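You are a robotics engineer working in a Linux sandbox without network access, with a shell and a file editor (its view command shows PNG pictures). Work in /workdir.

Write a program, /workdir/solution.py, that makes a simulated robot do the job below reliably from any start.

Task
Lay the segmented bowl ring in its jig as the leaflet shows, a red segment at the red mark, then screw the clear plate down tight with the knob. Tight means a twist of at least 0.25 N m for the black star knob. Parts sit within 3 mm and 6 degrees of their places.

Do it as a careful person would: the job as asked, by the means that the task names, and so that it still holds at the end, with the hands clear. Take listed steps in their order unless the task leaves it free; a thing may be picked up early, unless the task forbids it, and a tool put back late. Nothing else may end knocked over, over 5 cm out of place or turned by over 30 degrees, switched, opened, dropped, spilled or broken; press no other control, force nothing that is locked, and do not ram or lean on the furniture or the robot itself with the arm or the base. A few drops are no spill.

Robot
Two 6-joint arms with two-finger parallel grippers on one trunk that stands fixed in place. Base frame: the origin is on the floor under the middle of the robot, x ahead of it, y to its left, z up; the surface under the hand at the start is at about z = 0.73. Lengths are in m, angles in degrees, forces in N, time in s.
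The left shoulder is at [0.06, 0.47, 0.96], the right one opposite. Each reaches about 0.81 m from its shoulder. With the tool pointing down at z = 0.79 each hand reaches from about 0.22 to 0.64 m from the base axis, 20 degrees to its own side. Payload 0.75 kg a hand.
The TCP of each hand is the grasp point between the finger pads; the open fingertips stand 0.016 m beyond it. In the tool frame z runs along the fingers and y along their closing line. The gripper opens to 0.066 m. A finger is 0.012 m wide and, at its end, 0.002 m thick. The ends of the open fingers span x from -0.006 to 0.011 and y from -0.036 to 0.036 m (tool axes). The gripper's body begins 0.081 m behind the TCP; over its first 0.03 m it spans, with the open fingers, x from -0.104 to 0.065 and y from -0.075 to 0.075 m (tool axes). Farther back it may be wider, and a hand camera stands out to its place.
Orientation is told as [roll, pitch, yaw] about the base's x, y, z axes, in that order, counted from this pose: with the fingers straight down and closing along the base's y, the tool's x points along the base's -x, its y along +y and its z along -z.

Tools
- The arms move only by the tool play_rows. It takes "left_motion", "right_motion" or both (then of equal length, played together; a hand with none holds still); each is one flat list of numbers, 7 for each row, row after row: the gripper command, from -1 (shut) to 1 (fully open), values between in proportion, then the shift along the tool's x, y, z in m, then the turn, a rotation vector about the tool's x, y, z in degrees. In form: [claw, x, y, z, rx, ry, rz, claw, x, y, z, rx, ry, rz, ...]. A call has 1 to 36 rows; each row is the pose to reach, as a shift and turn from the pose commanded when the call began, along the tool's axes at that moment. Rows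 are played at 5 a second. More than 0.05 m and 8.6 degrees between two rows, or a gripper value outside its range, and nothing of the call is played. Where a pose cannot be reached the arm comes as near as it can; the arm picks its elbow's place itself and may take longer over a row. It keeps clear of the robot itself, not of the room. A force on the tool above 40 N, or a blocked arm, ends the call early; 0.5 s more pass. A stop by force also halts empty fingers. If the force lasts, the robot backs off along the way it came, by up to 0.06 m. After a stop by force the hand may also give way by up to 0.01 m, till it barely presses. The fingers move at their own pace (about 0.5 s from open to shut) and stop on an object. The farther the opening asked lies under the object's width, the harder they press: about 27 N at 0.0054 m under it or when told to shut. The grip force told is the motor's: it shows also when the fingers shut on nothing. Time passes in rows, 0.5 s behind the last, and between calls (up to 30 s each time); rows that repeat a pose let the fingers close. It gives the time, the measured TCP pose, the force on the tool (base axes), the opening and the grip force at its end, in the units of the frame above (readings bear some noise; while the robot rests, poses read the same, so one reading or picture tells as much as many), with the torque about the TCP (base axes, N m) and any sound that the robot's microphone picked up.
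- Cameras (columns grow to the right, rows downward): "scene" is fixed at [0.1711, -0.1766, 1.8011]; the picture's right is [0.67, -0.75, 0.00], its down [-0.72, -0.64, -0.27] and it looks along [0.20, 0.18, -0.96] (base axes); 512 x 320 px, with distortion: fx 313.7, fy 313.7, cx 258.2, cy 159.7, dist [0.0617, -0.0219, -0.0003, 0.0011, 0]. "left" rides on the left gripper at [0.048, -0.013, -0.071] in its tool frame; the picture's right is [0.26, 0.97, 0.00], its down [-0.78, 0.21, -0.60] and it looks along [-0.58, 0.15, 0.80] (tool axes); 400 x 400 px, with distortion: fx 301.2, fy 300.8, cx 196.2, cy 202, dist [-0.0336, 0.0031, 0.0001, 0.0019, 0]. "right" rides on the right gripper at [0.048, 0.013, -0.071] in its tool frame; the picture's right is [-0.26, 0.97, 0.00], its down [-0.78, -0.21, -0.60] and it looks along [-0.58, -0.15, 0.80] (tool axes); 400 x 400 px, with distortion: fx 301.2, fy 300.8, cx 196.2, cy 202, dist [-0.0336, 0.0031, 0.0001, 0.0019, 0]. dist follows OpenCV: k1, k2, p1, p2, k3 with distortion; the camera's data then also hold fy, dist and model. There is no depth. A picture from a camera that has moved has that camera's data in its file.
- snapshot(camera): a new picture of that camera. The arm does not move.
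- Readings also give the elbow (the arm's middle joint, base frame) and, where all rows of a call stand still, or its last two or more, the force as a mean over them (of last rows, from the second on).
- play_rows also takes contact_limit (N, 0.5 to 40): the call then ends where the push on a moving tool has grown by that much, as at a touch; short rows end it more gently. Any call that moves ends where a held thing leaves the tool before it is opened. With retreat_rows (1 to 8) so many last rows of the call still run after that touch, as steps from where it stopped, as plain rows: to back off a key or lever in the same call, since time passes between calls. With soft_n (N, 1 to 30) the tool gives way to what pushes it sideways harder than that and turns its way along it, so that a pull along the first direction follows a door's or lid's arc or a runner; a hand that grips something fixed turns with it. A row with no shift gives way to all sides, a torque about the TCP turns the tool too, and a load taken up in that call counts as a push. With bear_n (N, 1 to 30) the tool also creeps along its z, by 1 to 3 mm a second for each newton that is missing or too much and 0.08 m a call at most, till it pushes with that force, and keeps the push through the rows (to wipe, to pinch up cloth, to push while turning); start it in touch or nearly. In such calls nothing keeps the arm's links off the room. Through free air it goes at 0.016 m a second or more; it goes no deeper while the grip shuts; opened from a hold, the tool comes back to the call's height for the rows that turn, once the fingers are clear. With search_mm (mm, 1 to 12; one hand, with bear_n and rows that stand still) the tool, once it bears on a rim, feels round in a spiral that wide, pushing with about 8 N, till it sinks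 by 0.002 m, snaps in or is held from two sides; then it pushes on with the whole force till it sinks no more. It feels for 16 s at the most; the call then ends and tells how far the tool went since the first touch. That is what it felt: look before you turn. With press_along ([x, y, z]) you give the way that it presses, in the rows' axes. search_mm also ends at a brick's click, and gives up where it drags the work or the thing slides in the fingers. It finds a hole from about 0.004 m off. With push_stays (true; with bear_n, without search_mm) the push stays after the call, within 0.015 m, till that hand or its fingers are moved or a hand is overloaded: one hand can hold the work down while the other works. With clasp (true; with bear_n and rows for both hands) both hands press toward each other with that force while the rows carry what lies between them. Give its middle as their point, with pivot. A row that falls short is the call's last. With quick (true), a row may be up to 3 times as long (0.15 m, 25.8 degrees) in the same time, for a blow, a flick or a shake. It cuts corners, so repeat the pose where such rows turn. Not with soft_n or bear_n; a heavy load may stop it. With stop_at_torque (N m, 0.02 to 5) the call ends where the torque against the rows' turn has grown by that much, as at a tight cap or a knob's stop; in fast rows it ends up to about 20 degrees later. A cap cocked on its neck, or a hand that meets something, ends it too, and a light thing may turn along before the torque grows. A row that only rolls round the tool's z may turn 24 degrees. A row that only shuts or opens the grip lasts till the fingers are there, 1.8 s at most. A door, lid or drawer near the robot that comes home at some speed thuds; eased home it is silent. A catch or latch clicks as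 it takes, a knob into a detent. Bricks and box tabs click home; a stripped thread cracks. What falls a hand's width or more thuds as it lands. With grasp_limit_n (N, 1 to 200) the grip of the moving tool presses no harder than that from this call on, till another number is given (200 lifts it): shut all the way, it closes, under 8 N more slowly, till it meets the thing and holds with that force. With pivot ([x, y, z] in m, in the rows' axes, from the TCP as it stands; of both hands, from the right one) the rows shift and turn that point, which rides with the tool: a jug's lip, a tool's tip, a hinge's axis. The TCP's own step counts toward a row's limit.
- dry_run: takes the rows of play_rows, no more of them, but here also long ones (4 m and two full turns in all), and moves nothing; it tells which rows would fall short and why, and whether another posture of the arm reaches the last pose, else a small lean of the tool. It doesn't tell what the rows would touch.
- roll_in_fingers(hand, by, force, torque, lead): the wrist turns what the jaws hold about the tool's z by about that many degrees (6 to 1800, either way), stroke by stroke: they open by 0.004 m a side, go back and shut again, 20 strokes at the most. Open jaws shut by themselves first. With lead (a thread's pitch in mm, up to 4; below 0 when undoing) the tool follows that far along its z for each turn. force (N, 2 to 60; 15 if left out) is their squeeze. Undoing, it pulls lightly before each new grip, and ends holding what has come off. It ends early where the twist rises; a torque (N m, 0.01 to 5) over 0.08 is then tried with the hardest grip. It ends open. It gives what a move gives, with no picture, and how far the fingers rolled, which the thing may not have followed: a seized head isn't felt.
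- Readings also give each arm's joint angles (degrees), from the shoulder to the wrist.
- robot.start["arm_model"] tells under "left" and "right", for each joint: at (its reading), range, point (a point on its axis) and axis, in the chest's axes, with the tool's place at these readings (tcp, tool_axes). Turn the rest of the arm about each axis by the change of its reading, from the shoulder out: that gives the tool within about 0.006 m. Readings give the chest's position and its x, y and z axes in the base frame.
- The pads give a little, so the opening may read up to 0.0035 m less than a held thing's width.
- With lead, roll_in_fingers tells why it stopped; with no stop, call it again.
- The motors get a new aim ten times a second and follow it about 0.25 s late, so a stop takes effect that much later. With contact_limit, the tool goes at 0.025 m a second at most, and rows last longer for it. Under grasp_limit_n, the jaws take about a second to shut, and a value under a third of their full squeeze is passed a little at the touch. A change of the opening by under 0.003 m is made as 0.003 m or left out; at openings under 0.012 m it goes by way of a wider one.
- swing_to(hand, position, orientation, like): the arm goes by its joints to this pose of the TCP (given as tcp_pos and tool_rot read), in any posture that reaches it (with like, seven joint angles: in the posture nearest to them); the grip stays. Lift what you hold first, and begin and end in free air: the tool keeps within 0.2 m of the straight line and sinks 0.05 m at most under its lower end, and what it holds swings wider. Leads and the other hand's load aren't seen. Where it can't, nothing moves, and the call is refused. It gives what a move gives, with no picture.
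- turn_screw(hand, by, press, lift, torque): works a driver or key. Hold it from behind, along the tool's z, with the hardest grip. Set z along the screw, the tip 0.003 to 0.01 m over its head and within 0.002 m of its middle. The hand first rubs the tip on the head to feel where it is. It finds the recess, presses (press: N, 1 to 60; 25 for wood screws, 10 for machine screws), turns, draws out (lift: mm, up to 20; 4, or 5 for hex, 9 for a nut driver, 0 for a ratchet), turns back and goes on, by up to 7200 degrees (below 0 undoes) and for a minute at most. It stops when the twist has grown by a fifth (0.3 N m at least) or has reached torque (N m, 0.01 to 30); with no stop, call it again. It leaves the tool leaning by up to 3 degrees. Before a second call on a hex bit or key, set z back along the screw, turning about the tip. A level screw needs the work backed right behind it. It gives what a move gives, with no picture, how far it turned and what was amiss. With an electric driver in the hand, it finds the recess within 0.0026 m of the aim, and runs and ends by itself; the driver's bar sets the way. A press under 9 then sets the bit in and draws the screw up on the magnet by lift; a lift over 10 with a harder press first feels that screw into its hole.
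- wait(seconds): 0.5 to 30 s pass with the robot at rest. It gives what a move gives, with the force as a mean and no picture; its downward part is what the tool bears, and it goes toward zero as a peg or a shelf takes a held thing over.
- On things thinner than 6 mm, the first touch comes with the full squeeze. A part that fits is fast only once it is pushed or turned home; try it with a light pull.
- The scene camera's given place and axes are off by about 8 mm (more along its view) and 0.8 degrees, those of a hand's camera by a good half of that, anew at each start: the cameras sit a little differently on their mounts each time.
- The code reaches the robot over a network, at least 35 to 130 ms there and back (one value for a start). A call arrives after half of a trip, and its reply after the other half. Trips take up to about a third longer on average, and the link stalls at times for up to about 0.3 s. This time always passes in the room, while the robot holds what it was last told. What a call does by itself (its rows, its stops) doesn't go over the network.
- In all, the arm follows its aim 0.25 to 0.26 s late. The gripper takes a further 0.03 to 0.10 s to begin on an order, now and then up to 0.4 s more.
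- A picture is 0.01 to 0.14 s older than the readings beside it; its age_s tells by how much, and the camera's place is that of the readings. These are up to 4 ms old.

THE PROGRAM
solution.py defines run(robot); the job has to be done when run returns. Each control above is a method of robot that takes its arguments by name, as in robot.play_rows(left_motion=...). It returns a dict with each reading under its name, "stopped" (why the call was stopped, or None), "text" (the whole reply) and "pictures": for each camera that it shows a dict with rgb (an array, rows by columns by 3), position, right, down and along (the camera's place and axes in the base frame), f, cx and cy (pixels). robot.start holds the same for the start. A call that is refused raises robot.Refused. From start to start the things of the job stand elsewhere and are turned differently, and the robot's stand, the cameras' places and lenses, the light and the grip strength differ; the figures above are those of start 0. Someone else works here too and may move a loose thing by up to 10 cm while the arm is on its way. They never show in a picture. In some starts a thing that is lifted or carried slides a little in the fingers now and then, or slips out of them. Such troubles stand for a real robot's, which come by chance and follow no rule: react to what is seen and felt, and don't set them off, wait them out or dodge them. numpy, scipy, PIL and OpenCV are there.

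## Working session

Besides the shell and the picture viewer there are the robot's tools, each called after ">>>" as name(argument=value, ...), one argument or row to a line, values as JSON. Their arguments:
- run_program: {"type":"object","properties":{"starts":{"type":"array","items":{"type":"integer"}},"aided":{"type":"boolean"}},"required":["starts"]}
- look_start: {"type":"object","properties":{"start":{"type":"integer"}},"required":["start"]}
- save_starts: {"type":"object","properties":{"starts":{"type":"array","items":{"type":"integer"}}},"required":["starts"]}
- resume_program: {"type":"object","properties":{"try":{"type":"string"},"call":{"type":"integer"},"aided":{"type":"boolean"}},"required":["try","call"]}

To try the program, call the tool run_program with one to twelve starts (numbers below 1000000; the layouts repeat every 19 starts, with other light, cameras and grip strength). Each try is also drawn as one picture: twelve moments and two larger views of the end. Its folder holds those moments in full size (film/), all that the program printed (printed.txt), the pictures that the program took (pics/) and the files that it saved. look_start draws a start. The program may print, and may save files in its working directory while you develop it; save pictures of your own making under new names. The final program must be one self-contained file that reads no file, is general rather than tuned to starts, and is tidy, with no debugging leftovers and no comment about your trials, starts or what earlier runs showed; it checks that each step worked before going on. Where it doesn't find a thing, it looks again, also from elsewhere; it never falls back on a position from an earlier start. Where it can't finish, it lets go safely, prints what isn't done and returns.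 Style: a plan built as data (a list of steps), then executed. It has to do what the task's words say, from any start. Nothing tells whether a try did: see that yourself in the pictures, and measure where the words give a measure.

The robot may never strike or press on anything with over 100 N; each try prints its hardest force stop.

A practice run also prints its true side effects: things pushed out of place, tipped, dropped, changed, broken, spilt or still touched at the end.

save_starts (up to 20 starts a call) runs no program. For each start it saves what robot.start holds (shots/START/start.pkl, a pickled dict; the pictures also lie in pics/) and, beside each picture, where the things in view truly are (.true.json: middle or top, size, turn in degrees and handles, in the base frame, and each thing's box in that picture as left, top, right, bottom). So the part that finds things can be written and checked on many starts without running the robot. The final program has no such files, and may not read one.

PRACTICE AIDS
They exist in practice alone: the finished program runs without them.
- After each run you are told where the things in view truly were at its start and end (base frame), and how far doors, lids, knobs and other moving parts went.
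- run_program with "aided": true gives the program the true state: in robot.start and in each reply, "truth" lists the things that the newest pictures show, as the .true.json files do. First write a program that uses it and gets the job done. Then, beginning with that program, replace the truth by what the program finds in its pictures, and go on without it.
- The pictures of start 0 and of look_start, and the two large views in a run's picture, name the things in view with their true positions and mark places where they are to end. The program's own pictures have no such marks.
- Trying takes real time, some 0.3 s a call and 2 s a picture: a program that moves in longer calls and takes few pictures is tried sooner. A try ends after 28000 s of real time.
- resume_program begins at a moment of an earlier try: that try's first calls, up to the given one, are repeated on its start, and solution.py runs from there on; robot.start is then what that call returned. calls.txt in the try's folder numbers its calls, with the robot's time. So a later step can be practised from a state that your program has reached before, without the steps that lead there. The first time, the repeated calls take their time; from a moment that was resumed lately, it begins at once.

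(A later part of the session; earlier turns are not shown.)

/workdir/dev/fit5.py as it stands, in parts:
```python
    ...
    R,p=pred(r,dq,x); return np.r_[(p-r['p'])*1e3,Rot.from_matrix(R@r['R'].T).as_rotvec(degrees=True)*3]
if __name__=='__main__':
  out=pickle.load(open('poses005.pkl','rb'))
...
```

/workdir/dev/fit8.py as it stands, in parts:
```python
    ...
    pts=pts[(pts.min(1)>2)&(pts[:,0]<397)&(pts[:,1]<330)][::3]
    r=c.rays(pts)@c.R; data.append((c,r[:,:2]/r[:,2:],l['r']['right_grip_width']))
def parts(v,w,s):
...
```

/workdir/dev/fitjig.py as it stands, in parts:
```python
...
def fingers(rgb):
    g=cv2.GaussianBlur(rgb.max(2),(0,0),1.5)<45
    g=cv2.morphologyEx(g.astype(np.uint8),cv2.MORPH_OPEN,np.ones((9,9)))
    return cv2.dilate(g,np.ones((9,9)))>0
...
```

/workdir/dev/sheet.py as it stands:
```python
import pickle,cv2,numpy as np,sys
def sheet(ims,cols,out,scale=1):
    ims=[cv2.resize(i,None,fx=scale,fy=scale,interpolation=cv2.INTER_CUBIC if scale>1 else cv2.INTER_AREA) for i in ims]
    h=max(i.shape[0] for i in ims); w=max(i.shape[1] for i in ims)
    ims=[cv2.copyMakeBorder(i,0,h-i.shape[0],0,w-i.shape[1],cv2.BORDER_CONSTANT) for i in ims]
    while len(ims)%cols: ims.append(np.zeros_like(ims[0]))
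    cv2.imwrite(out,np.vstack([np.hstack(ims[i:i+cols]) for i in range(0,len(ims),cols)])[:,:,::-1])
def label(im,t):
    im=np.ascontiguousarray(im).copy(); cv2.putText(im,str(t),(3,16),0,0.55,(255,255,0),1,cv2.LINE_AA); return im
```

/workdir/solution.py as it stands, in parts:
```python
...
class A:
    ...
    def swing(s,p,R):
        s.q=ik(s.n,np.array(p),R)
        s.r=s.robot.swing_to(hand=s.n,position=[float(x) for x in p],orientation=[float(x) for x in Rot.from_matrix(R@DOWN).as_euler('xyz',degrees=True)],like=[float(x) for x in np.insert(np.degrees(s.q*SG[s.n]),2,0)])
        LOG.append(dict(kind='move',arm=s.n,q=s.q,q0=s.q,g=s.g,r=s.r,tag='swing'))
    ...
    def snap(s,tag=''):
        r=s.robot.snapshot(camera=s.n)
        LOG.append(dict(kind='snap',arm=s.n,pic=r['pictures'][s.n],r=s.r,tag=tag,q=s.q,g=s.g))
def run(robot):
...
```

View /workdir/dev/a.png

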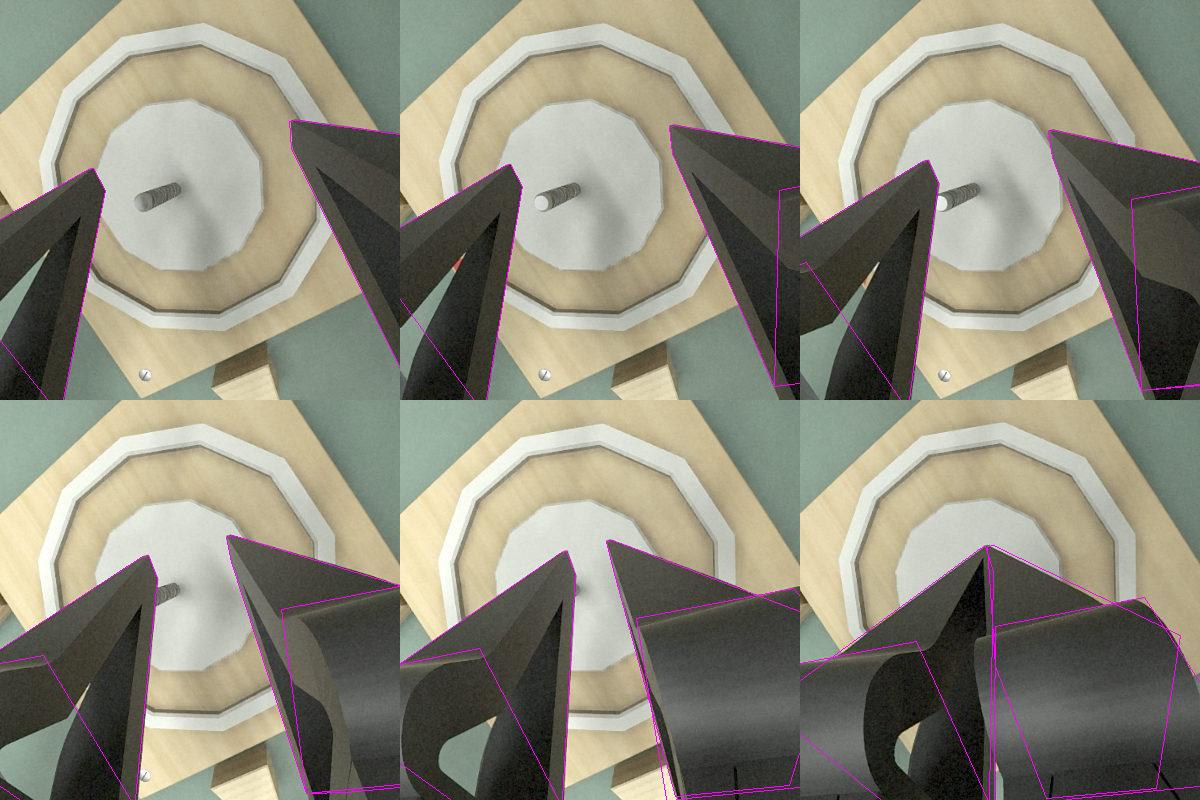

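```bash
cd /workdir
mkdir -p src; cat > src/10_geometry.py <<'E'
"""Lay the segmented ring in its jig and clamp it with the clear plate and the star knob.

All places are kept in the jig's frame: origin on the bench under the stud, z up, the red
mark on -x. Each arm is calibrated against the jig with its own camera. Poses are 4x4
matrices, lengths metres and angles radians.
"""
from dataclasses import dataclass
from itertools import product

import cv2
import numpy as np
from scipy.ndimage import gaussian_filter1d, maximum_filter
from scipy.optimize import least_squares, linear_sum_assignment
from scipy.spatial import ConvexHull
from scipy.spatial.transform import Rotation

DEG = np.pi / 180
MM = 0.001
UP = np.array([0.0, 0.0, 1.0])

# The kit.
BENCH_Z = 0.73
BOARD_HALF, BOARD_TOP, RIM_TOP = 104.7 * MM, 15 * MM, 21 * MM
DISC, RIM_INNER, RIM_OUTER, CHAMFER = 48.5 * MM, 75.5 * MM, 85.1 * MM, 1.5 * MM
MARK = np.array([[-86.5, 0, 15], [-102, 10.5, 15], [-102, -10.5, 15]]) * MM
STUD_RADIUS, STUD_TOP = 4 * MM, 71.3 * MM
SEG_LONG, SEG_SHORT, SEG_WIDTH, SEG_HEIGHT = 39.7 * MM, 25.8 * MM, 26 * MM, 22 * MM
RING_RADIUS, RING_TOP = (DISC + RIM_INNER) / 2, BOARD_TOP + SEG_HEIGHT
PLATE_RADIUS, SHEET, HUB_RADIUS, HUB_TOP = 76.5 * MM, 4 * MM, 19 * MM, 24 * MM
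KNOB_RADIUS, KNOB_HEIGHT = 20.5 * MM, 24 * MM


class Trouble(Exception):
    """A step did not work out."""


# ---------------------------------------------------------------- geometry

def pose(rotation=None, position=(0, 0, 0)):
    out = np.eye(4)
    if rotation is not None:
        out[:3, :3] = rotation
    out[:3, 3] = position
    return out


def shift(x, y, z):
    return pose(position=(x, y, z))


def turn(axis, angle):
    """Rotation about the x, y or z axis (0, 1 or 2)."""
    i, j = (axis + 1) % 3, (axis + 2) % 3
    out = np.eye(4)
    out[i, i] = out[j, j] = np.cos(angle)
    out[j, i] = np.sin(angle)
    out[i, j] = -out[j, i]
    return out


def inverse(frame):
    return pose(frame[:3, :3].T, -frame[:3, :3].T @ frame[:3, 3])


def carry(frame, points):
    return np.asarray(points) @ frame[:3, :3].T + frame[:3, 3]


def nudged(frame, step):
    """The frame turned about its origin by step[:3] and shifted by step[3:], in outer axes."""
    return pose(cv2.Rodrigues(np.array(step[:3], float))[0] @ frame[:3, :3], frame[:3, 3] + step[3:])


def gap(target, frame):
    """The step that nudges frame onto target."""
    spin = Rotation.from_matrix(target[:3, :3] @ frame[:3, :3].T).as_rotvec()
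    return np.r_[spin, target[:3, 3] - frame[:3, 3]]


def raised(frame, height):
    return shift(0, 0, height) @ frame


def heading(frame):
    return np.arctan2(frame[1, 0], frame[0, 0])


def wrap(angle, period=2 * np.pi):
    return (angle + period / 2) % period - period / 2


def unit(vectors):
    return vectors / (np.linalg.norm(vectors, axis=-1, keepdims=True) + 1e-12)


def spread(angle, length):
    """Covariance of a step, from its deviations in angle and in length (one or three each)."""
    return np.diag(np.r_[np.broadcast_to(angle, 3), np.broadcast_to(length, 3)] ** 2)


def polygon(apothem, z, sides=12):
    angles = (np.arange(sides) - 0.5) * 2 * np.pi / sides
    radius = apothem / np.cos(np.pi / sides)
    return np.c_[radius * np.cos(angles), radius * np.sin(angles), np.full(sides, z)]


def along(lines, count, margin=0.12):
    """Points and unit tangents spread over straight lines, given as pairs of ends."""
    lines = np.asarray(lines, float).reshape(-1, 2, 3)
    share = np.linspace(margin, 1 - margin, count)[None, :, None]
    points = lines[:, :1] * (1 - share) + lines[:, 1:] * share
    return points.reshape(-1, 3), np.repeat(unit(lines[:, 1] - lines[:, 0]), count, axis=0)


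def loop(corners):
    return np.stack([corners, np.roll(corners, -1, axis=0)], axis=1)


class Solid:
    """A convex body, for telling what is hidden and what would collide."""

    def __init__(self, corners, planes=None):
        self.corners = np.asarray(corners, float)
        self.planes = np.unique(ConvexHull(self.corners).equations.round(7), axis=0) if planes is None else planes

    def at(self, frame):
        normals = self.planes[:, :3] @ frame[:3, :3].T
        return Solid(carry(frame, self.corners), np.c_[normals, self.planes[:, 3] - normals @ frame[:3, 3]])

    def distance(self, points):
        return (points @ self.planes[:, :3].T + self.planes[:, 3]).max(axis=-1)

    def hides(self, eye, points, margin):
        """Which lines of sight from eye to points pass through the body, grown by margin."""
        outside = self.planes[:, :3] @ eye + self.planes[:, 3] - margin
        rate = (points - eye) @ self.planes[:, :3].T
        crossing = -outside / np.where(abs(rate) < 1e-12, 1e-12, rate)
        enter = np.where(rate < 0, crossing, 0).max(axis=1)
        leave = np.where(rate >= 0, crossing, 1).min(axis=1)
        return np.maximum(enter, 0) < np.minimum(leave, 1)


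def prism(apothem, low, high, sides=12):
    return Solid(np.r_[polygon(apothem, low, sides), polygon(apothem, high, sides)])


def block(xs, ys, zs):
    return Solid(np.array(list(product(xs, ys, zs))) * MM)


# A segment's frame is at its middle, with y toward its short face.
TRAPEZOID = np.array([[-SEG_LONG, -SEG_WIDTH], [SEG_LONG, -SEG_WIDTH],
                      [SEG_SHORT, SEG_WIDTH], [-SEG_SHORT, SEG_WIDTH]]) / 2
SEGMENT = Solid([[*corner, z * SEG_HEIGHT / 2] for z in (-1, 1) for corner in TRAPEZOID])
SEGMENT_FACES = [(3, 2, 1, 0), (4, 5, 6, 7), (0, 1, 5, 4), (1, 2, 6, 5), (2, 3, 7, 6), (3, 0, 4, 7)]
BOARD = prism(BOARD_HALF, 0, BOARD_TOP, 4)
RIM = prism(RIM_OUTER, 0, RIM_TOP)
STUD = prism(STUD_RADIUS, RIM_TOP, STUD_TOP, 8)

# One finger in the tool's frame, with y counted outward from the face that grips.
FINGER = np.array([[-1.4, 0.2, 16.1], [8.1, 0.2, 16.1], [8.1, 2.2, 16.1], [-1.4, 2.2, 16.1],
                   [-24.6, 6.5, -46], [20.6, 6.5, -46], [20.6, 29.5, -46], [-24.6, 29.5, -46]]) * MM
KNUCKLE = block((-24, 21), (6.5, 29), (-62, -38)).corners
FINGERTIP = np.array([3.3, 0, 16]) * MM


def both_fingers(points, opening):
    return [(points + [0, opening / 2, 0]) * [1, side, 1] for side in (-1, 1)]


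def slot_pose(slot):
    """Where the segment of a slot belongs; slots count from the red mark."""
    return turn(2, np.pi + slot * 30 * DEG) @ shift(RING_RADIUS, 0, BOARD_TOP + SEG_HEIGHT / 2) @ turn(2, np.pi / 2)

E
cat > src/20_vision.py <<'E'

# ---------------------------------------------------------------- pictures

def camera_pose(picture):
    axes = np.array([picture["right"], picture["down"], picture["along"]], float).T
    return pose(Rotation.from_matrix(axes).as_matrix(), picture["position"])


class View:
    """A picture with its lens, its camera's pose and the fingers that stand in it."""

    def __init__(self, picture, frame):
        self.rgb = np.asarray(picture["rgb"], np.float32)
        self.focal = np.array([picture["f"], picture.get("fy", picture["f"])])
        self.middle = np.array([picture["cx"], picture["cy"]])
        self.lens = np.array(picture.get("dist", np.zeros(5)), float)
        self.frame = frame
        self.covered = np.zeros(self.rgb.shape[:2], np.uint8)

    @property
    def eye(self):
        return self.frame[:3, 3]

    def project(self, points):
        local = (np.asarray(points) - self.eye) @ self.frame[:3, :3]
        depth = np.maximum(local[..., 2], 2 * MM)
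        x, y = local[..., 0] / depth, local[..., 1] / depth
        k1, k2, p1, p2, k3 = self.lens
        r2 = np.minimum(x * x + y * y, 1.5)
        radial = 1 + r2 * (k1 + r2 * (k2 + r2 * k3))
        return np.stack([x * radial + 2 * p1 * x * y + p2 * (r2 + 2 * x * x),
                         y * radial + 2 * p2 * x * y + p1 * (r2 + 2 * y * y)], -1) * self.focal + self.middle

    def outline(self, corners):
        """The pixels that a convex body covers."""
        mask = np.zeros_like(self.covered)
        pixels = np.clip(self.project(corners), -5000, 5000)
        cv2.fillConvexPoly(mask, cv2.convexHull(np.round(pixels).astype(np.int32)), 1)
        return mask

    def cover_fingers(self, tool, opening, margin):
        for corners in both_fingers(FINGER, opening) + both_fingers(KNUCKLE, opening):
            self.covered |= self.outline(carry(tool, corners))
        self.covered = cv2.dilate(self.covered, cv2.getStructuringElement(cv2.MORPH_ELLIPSE, (2 * margin + 1,) * 2))

    def shows(self, points, blockers=()):
        """Which points lie in the picture and behind neither a finger nor a blocker."""
        pixels = np.round(self.project(points)).astype(int)
        limit = np.array(self.covered.shape[::-1]) - 4
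        seen = ((pixels >= 3) & (pixels <= limit)).all(axis=-1) & ((points - self.eye) @ self.frame[:3, 2] > 0.02)
        pixels = np.clip(pixels, 0, limit)
        seen &= self.covered[pixels[..., 1], pixels[..., 0]] == 0
        for solid in blockers:
            seen &= ~solid.hides(self.eye, points, 0.7 * MM)
        return seen

    def sample(self, pixels):
        pixels = np.clip(pixels, -10, 5000).astype(np.float32)
        return cv2.remap(self.rgb, pixels[..., 0], pixels[..., 1], cv2.INTER_LINEAR, borderMode=cv2.BORDER_REPLICATE)

    def colour(self, points, blockers=()):
        """Median colour at those of the points that show, or None."""
        points = points[self.shows(points, blockers)]
        return np.median(self.sample(self.project(points)[None])[0], axis=0) if len(points) >= 4 else None

    def from_above(self, centre, half, z, step):
        """The picture laid on a level plane: grid points, their colours, and which of them show."""
        ticks = np.arange(-half, half + step / 2, step)
        grid = np.stack(np.broadcast_arrays(centre[0] + ticks[:, None], centre[1] + ticks, z), -1)
        return grid, self.sample(self.project(grid)), self.shows(grid)


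def warmth(colour):
    return np.log((colour[..., 0] + 4) / (colour[..., 1] + 4))


def contrast(slope, colour):
    """Strength of a colour step: against the local brightness, with changes of hue counted extra."""
    hue = slope - colour * (slope.sum(-1, keepdims=True) / (colour.sum(-1, keepdims=True) + 1))
    return (np.linalg.norm(slope, axis=-1) + 2 * np.linalg.norm(hue, axis=-1)) / (colour.mean(-1) + 30)


def find_edges(view, points, tangents, falls, reach):
    """Look across each projected edge point for a colour step.

    falls gives for each point the colour weights that drop toward the edge's right hand side,
    seen along its tangent; zeros accept any step. Returns pixels, normals and which were found.
    """
    pixels = view.project(points)
    lengthwise = unit(view.project(points + tangents * 0.2 * MM) - pixels)
    normals = np.c_[-lengthwise[:, 1], lengthwise[:, 0]]
    offsets = np.arange(-reach - 2.5, reach + 2.6, 0.5)
    line = pixels[:, None] + normals[:, None] * offsets[:, None]
    profile = sum(view.sample(line + lengthwise[:, None] * k) for k in (-2, -1, 0, 1, 2)) / 5
    slope = gaussian_filter1d(profile, 1.7, axis=1, order=1, mode="nearest") * 4
    signed = -2 * np.einsum("nsc,nc->ns", slope, falls) / (profile.mean(axis=(1, 2))[:, None] + 30)
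    level = gaussian_filter1d(profile, 6, axis=1, mode="nearest")
    strength = np.where(falls.any(axis=1)[:, None], signed, contrast(slope, level))[:, 4:-4]
    offsets = offsets[4:-4]
    peaks = (strength[:, 1:-1] >= strength[:, :-2]) & (strength[:, 1:-1] > strength[:, 2:]) & (strength[:, 1:-1] > 0.11)
    merit = np.sqrt(np.maximum(strength[:, 1:-1], 0)) * np.exp(-0.5 * (offsets[1:-1] / reach) ** 2) * peaks
    best = merit.argmax(axis=1) + 1
    before, top, after = (strength[np.arange(len(points)), best + k] for k in (-1, 0, 1))
    fine = np.clip(0.5 * (before - after) / np.minimum(before - 2 * top + after, -1e-9), -1, 1)
    return pixels + normals * (offsets[best] + 0.5 * fine)[:, None], normals, peaks.any(axis=1)


@dataclass
class Fit:
    frame: np.ndarray
    covariance: np.ndarray
    hits: int
    share: float


def fit_body(view, edges_of, guess, prior, reaches, blockers=()):
    """Pose of a known body from its edges in a picture, starting from a guess with covariance prior.

    edges_of(eye) gives points, tangents and falls, all in the body's frame.
    """
    frame, stiffness = guess, np.linalg.inv(prior)
    for reach in reaches:
        local, tangents, falls = edges_of(carry(inverse(frame), view.eye))
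        seen = view.shows(carry(frame, local), blockers)
        if seen.sum() < 8:
            return Fit(guess, prior, 0, 0.0)
        pixels, normals, found = find_edges(view, carry(frame, local[seen]), tangents[seen] @ frame[:3, :3].T,
                                            falls[seen], reach)
        local, pixels, normals = local[seen][found], pixels[found], normals[found]
        for scale in (reach / 2, reach / 3, reach / 4, reach / 4):
            points = carry(frame, local)
            projected = view.project(points)
            misses = ((pixels - projected) * normals).sum(axis=1)
            rates = np.stack([((view.project(points + axis * 1e-5) - projected) * normals).sum(axis=1) / 1e-5
                              for axis in np.eye(3)], axis=1)
            jacobian = np.c_[np.cross(points - frame[:3, 3], rates), rates]
            weights = 1 / (1 + (misses / scale) ** 2) ** 2 / (2 * scale) ** 2
            information = jacobian.T * weights @ jacobian + stiffness
            pull = jacobian.T @ (weights * misses) + stiffness @ gap(guess, frame)
            frame = nudged(frame, np.linalg.solve(information, pull))
    hits = int((abs(misses) < 0.9).sum())
    return Fit(frame, np.linalg.inv(information), hits, hits / seen.sum())


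def edge_set(*groups):
    """Join (points, tangents, fall) groups."""
    return (np.concatenate([g[0] for g in groups]), np.concatenate([g[1] for g in groups]),
            np.concatenate([np.tile(np.array(g[2], float), (len(g[0]), 1)) for g in groups]))


ANY, RED, GREEN, BLUE = (0, 0, 0), (1, 0, 0), (0, 1, 0), (0, 0, 1)


def jig_edges(eye):
    disc, tangents = along(loop(polygon(DISC, RIM_TOP - CHAMFER)), 6)
    sight = eye - disc
    far = (sight * np.cross(tangents, UP)).sum(axis=1) < -0.8 * sight[:, 2]
    disc[far] = along(loop(polygon(DISC - CHAMFER, RIM_TOP)), 6)[0][far]
    return edge_set((*along(loop(polygon(RIM_OUTER, RIM_TOP + 0.2 * MM)), 10), BLUE),
                    (*along(loop(polygon(BOARD_HALF, BOARD_TOP, 4)), 40, 0.03), RED),
                    (disc, tangents, BLUE), (*along(loop(MARK[::-1]), 4, 0.25), GREEN))


def facing(corners, faces, eye):
    return [face for face in faces
            if unit(np.cross(corners[face[1]] - corners[face[0]], corners[face[2]] - corners[face[1]]))
            @ unit(eye - corners[face[0]]) > 0.08]


def segment_edges(eye):
    pairs = {tuple(sorted(pair)) for face in facing(SEGMENT.corners, SEGMENT_FACES, eye) for pair in loop(face)}
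    return edge_set((*along(SEGMENT.corners[np.array(sorted(pairs))], 9), ANY))


def finger_edges(opening):
    """The outline of the open fingers against whatever lies behind them."""
    def edges_of(eye):
        groups = []
        for corners, order in zip(both_fingers(FINGER, opening), (1, -1)):
            faces = [face[::order] for face in SEGMENT_FACES]
            pairs = {tuple(pair) for face in facing(corners, faces, eye) for pair in loop(face)}
            for a, b in sorted(pair for pair in pairs if pair[::-1] not in pairs and min(pair) < 4):
                groups.append((*along(corners[[b, a]], 5 if max(a, b) < 4 else 30, 0.05), GREEN))
        return edge_set(*groups)
    return edges_of


# ---------------------------------------------------------------- finding things

def spot_jig(view, centre, half, z):
    """Rough pose of the jig from its white disc and rim and its red mark, with a score; z is the bench's height."""
    step = 2 * MM
    grid, colours, seen = view.from_above(centre, half, z + RIM_TOP, step)
    light = np.log(cv2.GaussianBlur(colours, (0, 0), 0.6) + 4)
    blueness = np.clip(2 * light[..., 2] - light[..., 0] - light[..., 1], -2, 2)
    radius = np.hypot(*np.mgrid[-51:52, -51:52]) * step

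    def ring_mean(image, inner, outer):
        ring = ((radius >= inner) & (radius < outer)).astype(np.float32)
        total, count = (cv2.filter2D(part.astype(np.float32), -1, ring, borderType=cv2.BORDER_CONSTANT)
                        for part in (image * seen, seen))
        return np.where(count > 0.35 * ring.sum(), total / np.maximum(count, 1), np.nan)

    bands = [(0.015, DISC), (DISC + 0.004, RIM_INNER - 0.002), (RIM_INNER + 0.002, RIM_OUTER + 0.001), (0.09, 0.102)]
    disc, channel, rim, board = (ring_mean(blueness + 0.5 * light[..., 2], *band) for band in bands)
    score = np.nan_to_num(np.minimum(disc, rim) - np.maximum(channel, board), nan=-1)
    peak = np.unravel_index(score.argmax(), score.shape)
    offsets = grid[..., :2] - grid[peak][:2]
    redness = cv2.GaussianBlur(warmth(colours) * seen * (colours[..., 0] > 60), (0, 0), 1.5)
    redness *= abs(np.linalg.norm(offsets, axis=-1) - 0.097) < 0.01
    mark = np.unravel_index(redness.argmax(), redness.shape)
    frame = shift(*grid[peak][:2], z) @ turn(2, np.arctan2(-offsets[mark][1], -offsets[mark][0]))
    return frame, score[peak], redness[mark] > 0.55


def bench_warmth(view):
    """The bench's hue in this picture: the greenest large share of it."""
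    smooth = cv2.blur(view.rgb, (7, 7))
    return np.percentile(warmth(smooth)[(view.covered == 0) & (smooth[..., 1] > 35)], 12)


def top_face_points(frame):
    """Points on the face of a segment that looks up."""
    corners = carry(frame, SEGMENT.corners)
    face = corners[list(max(SEGMENT_FACES, key=lambda face: corners[list(face), 2].mean()))]
    middle = face.mean(axis=0)
    return np.concatenate([middle + (along(loop(face), 4)[0] - middle) * share for share in (0.3, 0.7)])


def segment_colour(view, frame, blockers=()):
    """'red', 'dark' or 'pale' by the colour of the segment's top, or None if it is no wood."""
    top = view.colour(top_face_points(frame), blockers)
    if top is None:
        return None
    warm = warmth(top) - bench_warmth(view)
    if warm > 0.85:
        return "red"
    if warm < 0.16:
        return None
    return "dark" if warm > 0.43 else "pale"


def match_outline(view, centre, half, face):
    """Places and headings where a level polygon's outline shows best, as (score, x, y, heading)."""
    step = 1.25 * MM
    grid, colours, seen = view.from_above(centre, half, face[:, 2].mean(), step)
    colours = cv2.GaussianBlur(colours, (0, 0), 0.8)
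    level = cv2.GaussianBlur(colours, (0, 0), 2)
    slopes = np.gradient(colours, axis=(0, 1))
    inner = cv2.erode(seen.astype(np.uint8), np.ones((3, 3))) > 0
    sharp = [np.minimum(contrast(slopes[0] * np.cos(a) + slopes[1] * np.sin(a), level), 3) for a in np.arange(24) * 7.5 * DEG]
    sharp = [cv2.dilate(np.where(inner, np.clip((sharp[k] - sharp[k - 12]) / 0.2, 0, 1), 0.3).astype(np.float32),
                        np.ones((2, 2))) for k in range(24)]
    best, best_heading = np.zeros((2, *seen.shape), np.float32)
    for angle in np.arange(48) * 7.5 * DEG:
        sides = []
        for line in loop(carry(turn(2, angle), face)):
            points, tangents = along(line, 5)
            image = sharp[int(round(np.arctan2(-tangents[0, 0], tangents[0, 1]) / (7.5 * DEG))) % 24]
            sides.append(sum(np.roll(image, -np.round(p[:2] / step).astype(int), (0, 1)) for p in points) / 5)
        score = 0.7 * np.mean(sides, axis=0) + 0.3 * np.min(sides, axis=0)
        best_heading[score > best] = angle
        best = np.maximum(best, score)
    peaks = np.argwhere((best == maximum_filter(best, 9)) & (best > 0.5) & seen)
    return sorted(((best[i, j], *grid[i, j, :2], best_heading[i, j]) for i, j in peaks), reverse=True)


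def find_segments(view, centre, half, rest, blockers=(), limit=40):
    """Segments that lie as rest does (a pose over the origin), as (fit, colour), the best first."""
    corners = carry(rest, SEGMENT.corners)
    face = corners[list(max(SEGMENT_FACES, key=lambda face: corners[list(face), 2].mean()))]
    prior = spread((0.7 * DEG, 0.7 * DEG, 10 * DEG), (4 * MM, 4 * MM, 1.5 * MM))
    found = []
    for _, x, y, angle in match_outline(view, centre, half, face)[:limit]:
        guess = shift(x, y, 0) @ turn(2, angle) @ rest
        if segment_colour(view, guess, blockers):
            fit = fit_body(view, segment_edges, guess, prior, (4, 3, 2), blockers)
            colour = segment_colour(view, fit.frame, blockers)
            if colour and fit.hits >= 35 and fit.share > 0.66:
                found.append((fit, colour))
    kept = []
    for fit, colour in sorted(found, key=lambda item: -item[0].share):
        if all(np.linalg.norm(fit.frame[:2, 3] - other.frame[:2, 3]) > 20 * MM for other, _ in kept):
            kept.append((fit, colour))
    return kept

E
cat > src/30_kinematics.py <<'E'

# ---------------------------------------------------------------- kinematics

SHOULDERS = {"left": np.array([0.06, 0.47, 0.96]), "right": np.array([0.06, -0.47, 0.96])}
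JOINT_SENSE = {"left": np.array([-1, 1, 1, -1, 1, -1]), "right": np.ones(6)}
UPPER_ARM, FOREARM, HAND = np.array([0.06, 0, 0.3]), 0.3, 0.2
JOINT_LOW = np.array([-170, -95, 24, -120, 14, -172]) * DEG
JOINT_HIGH = np.array([170, 68.5, 170, 120, 123, 172]) * DEG
DOWN = turn(1, np.pi)


def forward(side, q):
    """Tool pose in the base frame for six joint angles."""
    return (shift(*SHOULDERS[side]) @ turn(2, q[0]) @ turn(1, q[1]) @ shift(*UPPER_ARM) @ turn(1, q[2])
            @ shift(0, 0, FOREARM) @ turn(2, q[3]) @ turn(1, q[4]) @ turn(2, q[5]) @ shift(0, 0, HAND))


def backward(side, tool):
    """Joint angles, elbow up, for a tool pose in the base frame; stretched out where it is too far."""
    wrist = carry(tool, [0, 0, -HAND]) - SHOULDERS[side]
    upper, crank, span = np.linalg.norm(UPPER_ARM), np.arctan2(UPPER_ARM[0], UPPER_ARM[2]), np.linalg.norm(wrist)

    def corner(a, b, opposite):
        return np.arccos(np.clip((a * a + b * b - opposite * opposite) / (2 * a * b), -1, 1))

    swing = np.arctan2(wrist[1], wrist[0])
    shoulder = np.arctan2(np.hypot(*wrist[:2]), wrist[2]) - corner(upper, span, FOREARM) - crank
    elbow = np.pi - corner(upper, FOREARM, span) + crank
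    rest = (turn(2, swing) @ turn(1, shoulder + elbow)).T[:3, :3] @ tool[:3, :3]
    return np.array([swing, shoulder, elbow, np.arctan2(rest[1, 2], rest[0, 2]),
                     np.arccos(np.clip(rest[2, 2], -1, 1)), np.arctan2(rest[2, 1], -rest[2, 0])])


def within_limits(q):
    return bool(((q >= JOINT_LOW) & (q <= JOINT_HIGH)).all())


def read_tool(side, reply):
    angles = Rotation.from_euler("xyz", reply[side + "_tool_rot"], degrees=True)
    return pose(angles.as_matrix(), reply[side + "_tcp_pos"]) @ DOWN


class Calibration:
    """Where an arm's tool and camera truly are in the jig's frame, given its joint readings.

    The unknowns are the jig's x, y, z and heading, the zero errors of joints 2 to 6 (that of
    joint 1 is part of the jig's pose) and the camera's error on its mount.
    """
    DOUBT = np.r_[0.05, 0.05, 5 * MM, 0.3, np.array([0.5, 0.5, 3.5, 2.5, 2.5]) * DEG, [0.5 * DEG] * 3, [5 * MM] * 3]
    SCATTER = spread(0.12 * DEG, 0.5 * MM)

    def __init__(self, side, mount, jig):
        self.side, self.told_mount = side, mount
        self.guess = np.r_[jig[:3, 3], heading(jig), np.zeros(11)]
        self.sightings, self.fingers = [], []
        self.adopt(self.guess)

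    def adopt(self, values):
        self.values = values
        self.jig = shift(*values[:3]) @ turn(2, values[3])
        self.zero = np.r_[0, values[4:9]]
        self.mount = nudged(self.told_mount, values[9:])

    def tool(self, q):
        return inverse(self.jig) @ forward(self.side, q + self.zero)

    def joints(self, tool):
        return backward(self.side, self.jig @ tool) - self.zero

    def add_sighting(self, q, fit, camera):
        """Take in a fit of the jig, made with the camera assumed at camera."""
        seen = inverse(fit.frame) @ camera
        lever = np.eye(6)
        lever[3:, :3] = np.cross(seen[:3, 3], np.eye(3))
        self.sightings.append((q, seen, self.whitener(lever @ fit.covariance @ lever.T + self.SCATTER)))

    def add_fingers(self, fit):
        """Take in a fit of the fingers, made in the tool's frame with the camera as told."""
        self.fingers.append((fit.frame, self.whitener(fit.covariance + spread(0.3 * DEG, 0.3 * MM))))

    @staticmethod
    def whitener(covariance):
        return np.linalg.inv(np.linalg.cholesky(covariance))

    def solve(self):
        def misses(values):
            self.adopt(values)
            parts = [weight @ gap(seen, self.tool(q) @ self.mount) for q, seen, weight in self.sightings]
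            parts += [weight @ gap(seen, self.told_mount @ inverse(self.mount)) for seen, weight in self.fingers]
            return np.concatenate(parts + [(values - self.guess) / self.DOUBT])

        result = least_squares(misses, self.values, loss="soft_l1", f_scale=2.0, x_scale=self.DOUBT, max_nfev=12)
        self.adopt(result.x)

E
cd dev; cat > t1.py <<'E'
import pickle,sys,time
exec(''.join(open(f'../src/{n}.py').read() for n in ('10_geometry','20_vision','30_kinematics')))
from sheet import sheet,label
np.set_printoptions(suppress=True,linewidth=200,precision=2)
def draw(view,sets,sc=1.5,col=(255,0,255)):
    im=cv2.resize(np.clip(255*(view.rgb/255)**0.75,0,255).astype(np.uint8),None,fx=sc,fy=sc,interpolation=cv2.INTER_CUBIC)
    for X in sets:
        X=X[view.shows(X)]
        for u in view.project(X): cv2.circle(im,tuple(np.round(((u+.5)*sc-.5)*16).astype(int)),11,col,-1,cv2.LINE_AA,4)
    return im
def bodypts(view,edges_of,frame): return carry(frame,edges_of(carry(inverse(frame),view.eye))[0])
if __name__=='__main__':
  ims=[]
  for s in range(19):
    d=pickle.load(open(f'../shots/{s}/start.pkl','rb')); out=[]
    for cam in ('scene','left','right'):
        pic=d['pictures'][cam]; v=View(pic,camera_pose(pic))
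        if cam!='scene': v.cover_fingers(read_tool(cam,d),d[cam+'_grip_width'],20)
        f,sc,mk=spot_jig(v,(0.45,0),0.36,BENCH_Z); out.append(f'{cam[0]} {f[:2,3]*1e3} {heading(f)/DEG:.0f} {sc:.2f} {int(mk)}')
    fit=fit_body(v,jig_edges,f,spread(4*DEG,20*MM),(12,8,6,4,3,2))
    tool=read_tool('right',d); v2=View(pic,inverse(tool)@camera_pose(pic))
    ff=fit_body(v2,finger_edges(d['right_grip_width']),np.eye(4),spread(0.5*DEG,5*MM),(30,20,10,5,3,2))
    print(s,' | '.join(out),'fit',fit.hits,round(fit.share,2),'fing',ff.hits,round(ff.share,2),gap(ff.frame,np.eye(4))/([DEG]*3+[MM]*3))
    if s<6: ims+=[draw(v2,[bodypts(v2,finger_edges(d['right_grip_width']),ff.frame),carry(v2.frame@inverse(v.frame),bodypts(v,jig_edges,fit.frame))],1.3)]
  sheet(ims,3,'a.png')
E
time python3 t1.py
```

```text
0 s [ 756. -174.] -120 0.11 0 | l [402. 184.] 94 0.16 0 | r [484. -60.] -1 0.81 1 fit 275 1.0 fing 105 0.96 [-0.29  0.13  0.16 -1.18 -1.63  2.09]
1 s [432. -56.] 110 0.38 0 | l [280. 290.] 152 0.14 1 | r [428. -40.] 2 0.83 1 fit 282 1.0 fing 101 0.99 [ 0.01 -0.52 -0.47 -2.93  1.04 -0.03]
2 s [ 470. -102.] -1 0.30 1 | l [268. -62.] 162 0.07 1 | r [456. -92.] 0 0.82 1 fit 286 1.0 fing 94 0.98 [-0.15  0.09 -0.08 -1.92  2.87 -2.64]
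3 s [558.  14.] 3 0.25 1 | l [326.  34.] 152 0.10 0 | r [524. -12.] -1 0.85 1 fit 236 1.0 fing 95 0.99 [ 0.14 -0.1   0.11 -0.07 -1.09 -4.54]
4 s [480. -56.] 4 0.71 1 | l [320. -14.] -153 0.16 0 | r [436. -38.] 4 0.69 1 fit 277 1.0 fing 94 0.94 [-0.03 -0.28 -0.31  6.9   0.12 -0.51]
5 s [416. -54.] -2 0.75 1 | l [800. 128.] -78 0.10 0 | r [432. -60.] 1 0.78 1 fit 262 1.0 fing 112 0.99 [ 0.16 -0.08 -0.24 -4.01 -2.43  7.64]
6 s [536. -94.] 112 0.26 0 | l [716. -12.] -148 0.08 0 | r [ 502. -100.] -2 0.82 1 fit 255 1.0 fing 97 0.98 [-0.   -0.26 -0.28 -0.36  0.16 -2.36]
7 s [520. -20.] 1 0.61 1 | l [432. 196.] 148 0.08 0 | r [534.  -6.] -1 0.82 1 fit 246 1.0 fing 101 0.96 [ 0.1  -0.25 -0.54 -5.08  2.52  2.93]
8 s [738. -60.] 5 0.09 0 | l [462. 202.] 38 0.09 0 | r [460.  40.] 0 0.79 1 fit 250 1.0 fing 85 0.89 [ 0.27 -0.18 -0.23  2.75 -0.55 -4.76]
9 s [ 458. -156.] 110 0.23 0 | l [404.  28.] -66 0.08 1 | r [ 450. -168.] -1 0.58 1 fit 339 0.99 fing 108 0.98 [-0.13 -0.08 -0.12 -1.31 -2.6   4.04]
10 s [418. -86.] -1 0.53 1 | l [398.  84.] 89 0.09 0 | r [ 396. -106.] -5 0.74 1 fit 272 0.99 fing 105 1.0 [ 0.03 -0.14 -0.43  0.03 -1.05  1.42]
11 s [546. -48.] 110 0.32 0 | l [308.  -4.] 163 0.14 0 | r [512. -52.] 4 0.81 1 fit 254 1.0 fing 107 1.0 [ 0.43 -0.18 -0.36  2.11  1.05  5.12]
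12 s [416. -96.] -1 0.58 1 | l [302.  84.] 111 0.08 0 | r [ 408. -114.] -2 0.73 1 fit 287 0.99 fing 71 0.7 [-0.16  0.16 -0.21  5.19  2.3   1.71]
13 s [532.   2.] 0 0.44 1 | l [472. 222.] 85 0.14 0 | r [504.  -4.] 1 0.79 1 fit 226 1.0 fing 106 0.98 [-0.12  0.16  0.04  5.21 -0.93  5.7 ]
14 s [522.  -6.] -119 0.45 0 | l [376. 102.] -124 0.20 0 | r [520.  -2.] -2 0.83 1 fit 244 1.0 fing 109 0.98 [-0.28 -0.24  0.3  -6.01 -3.87  3.1 ]
15 s [ 500. -152.] 5 0.58 1 | l [404. -80.] -98 0.16 1 | r [ 516. -166.] -5 0.86 1 fit 335 1.0 fing 97 0.98 [-0.31 -0.07  0.22  4.44  1.55 -0.67]
16 s [ 782. -304.] -64 0.17 0 | l [416.   4.] -62 0.12 1 | r [ 438. -124.] 4 0.84 1 fit 244 0.98 fing 95 0.99 [-0.22 -0.1   0.   -0.54  1.81 -3.31]
17 s [452.   4.] -5 0.81 1 | l [316. -12.] -142 0.15 0 | r [456.   2.] -1 0.89 1 fit 257 0.93 fing 11 0.11 [ 0.01  0.03  0.01 -1.53 -2.69 -0.95]
18 s [510. -90.] 1 0.42 0 | l [314.  18.] 153 0.08 0 | r [ 510. -106.] 0 0.86 1 fit 261 0.99 fing 46 0.48 [-0.27 -0.28  0.1   4.71 -0.34 -3.88]
real	0m4.755s
user	0m4.383s
sys	0m0.526s
```

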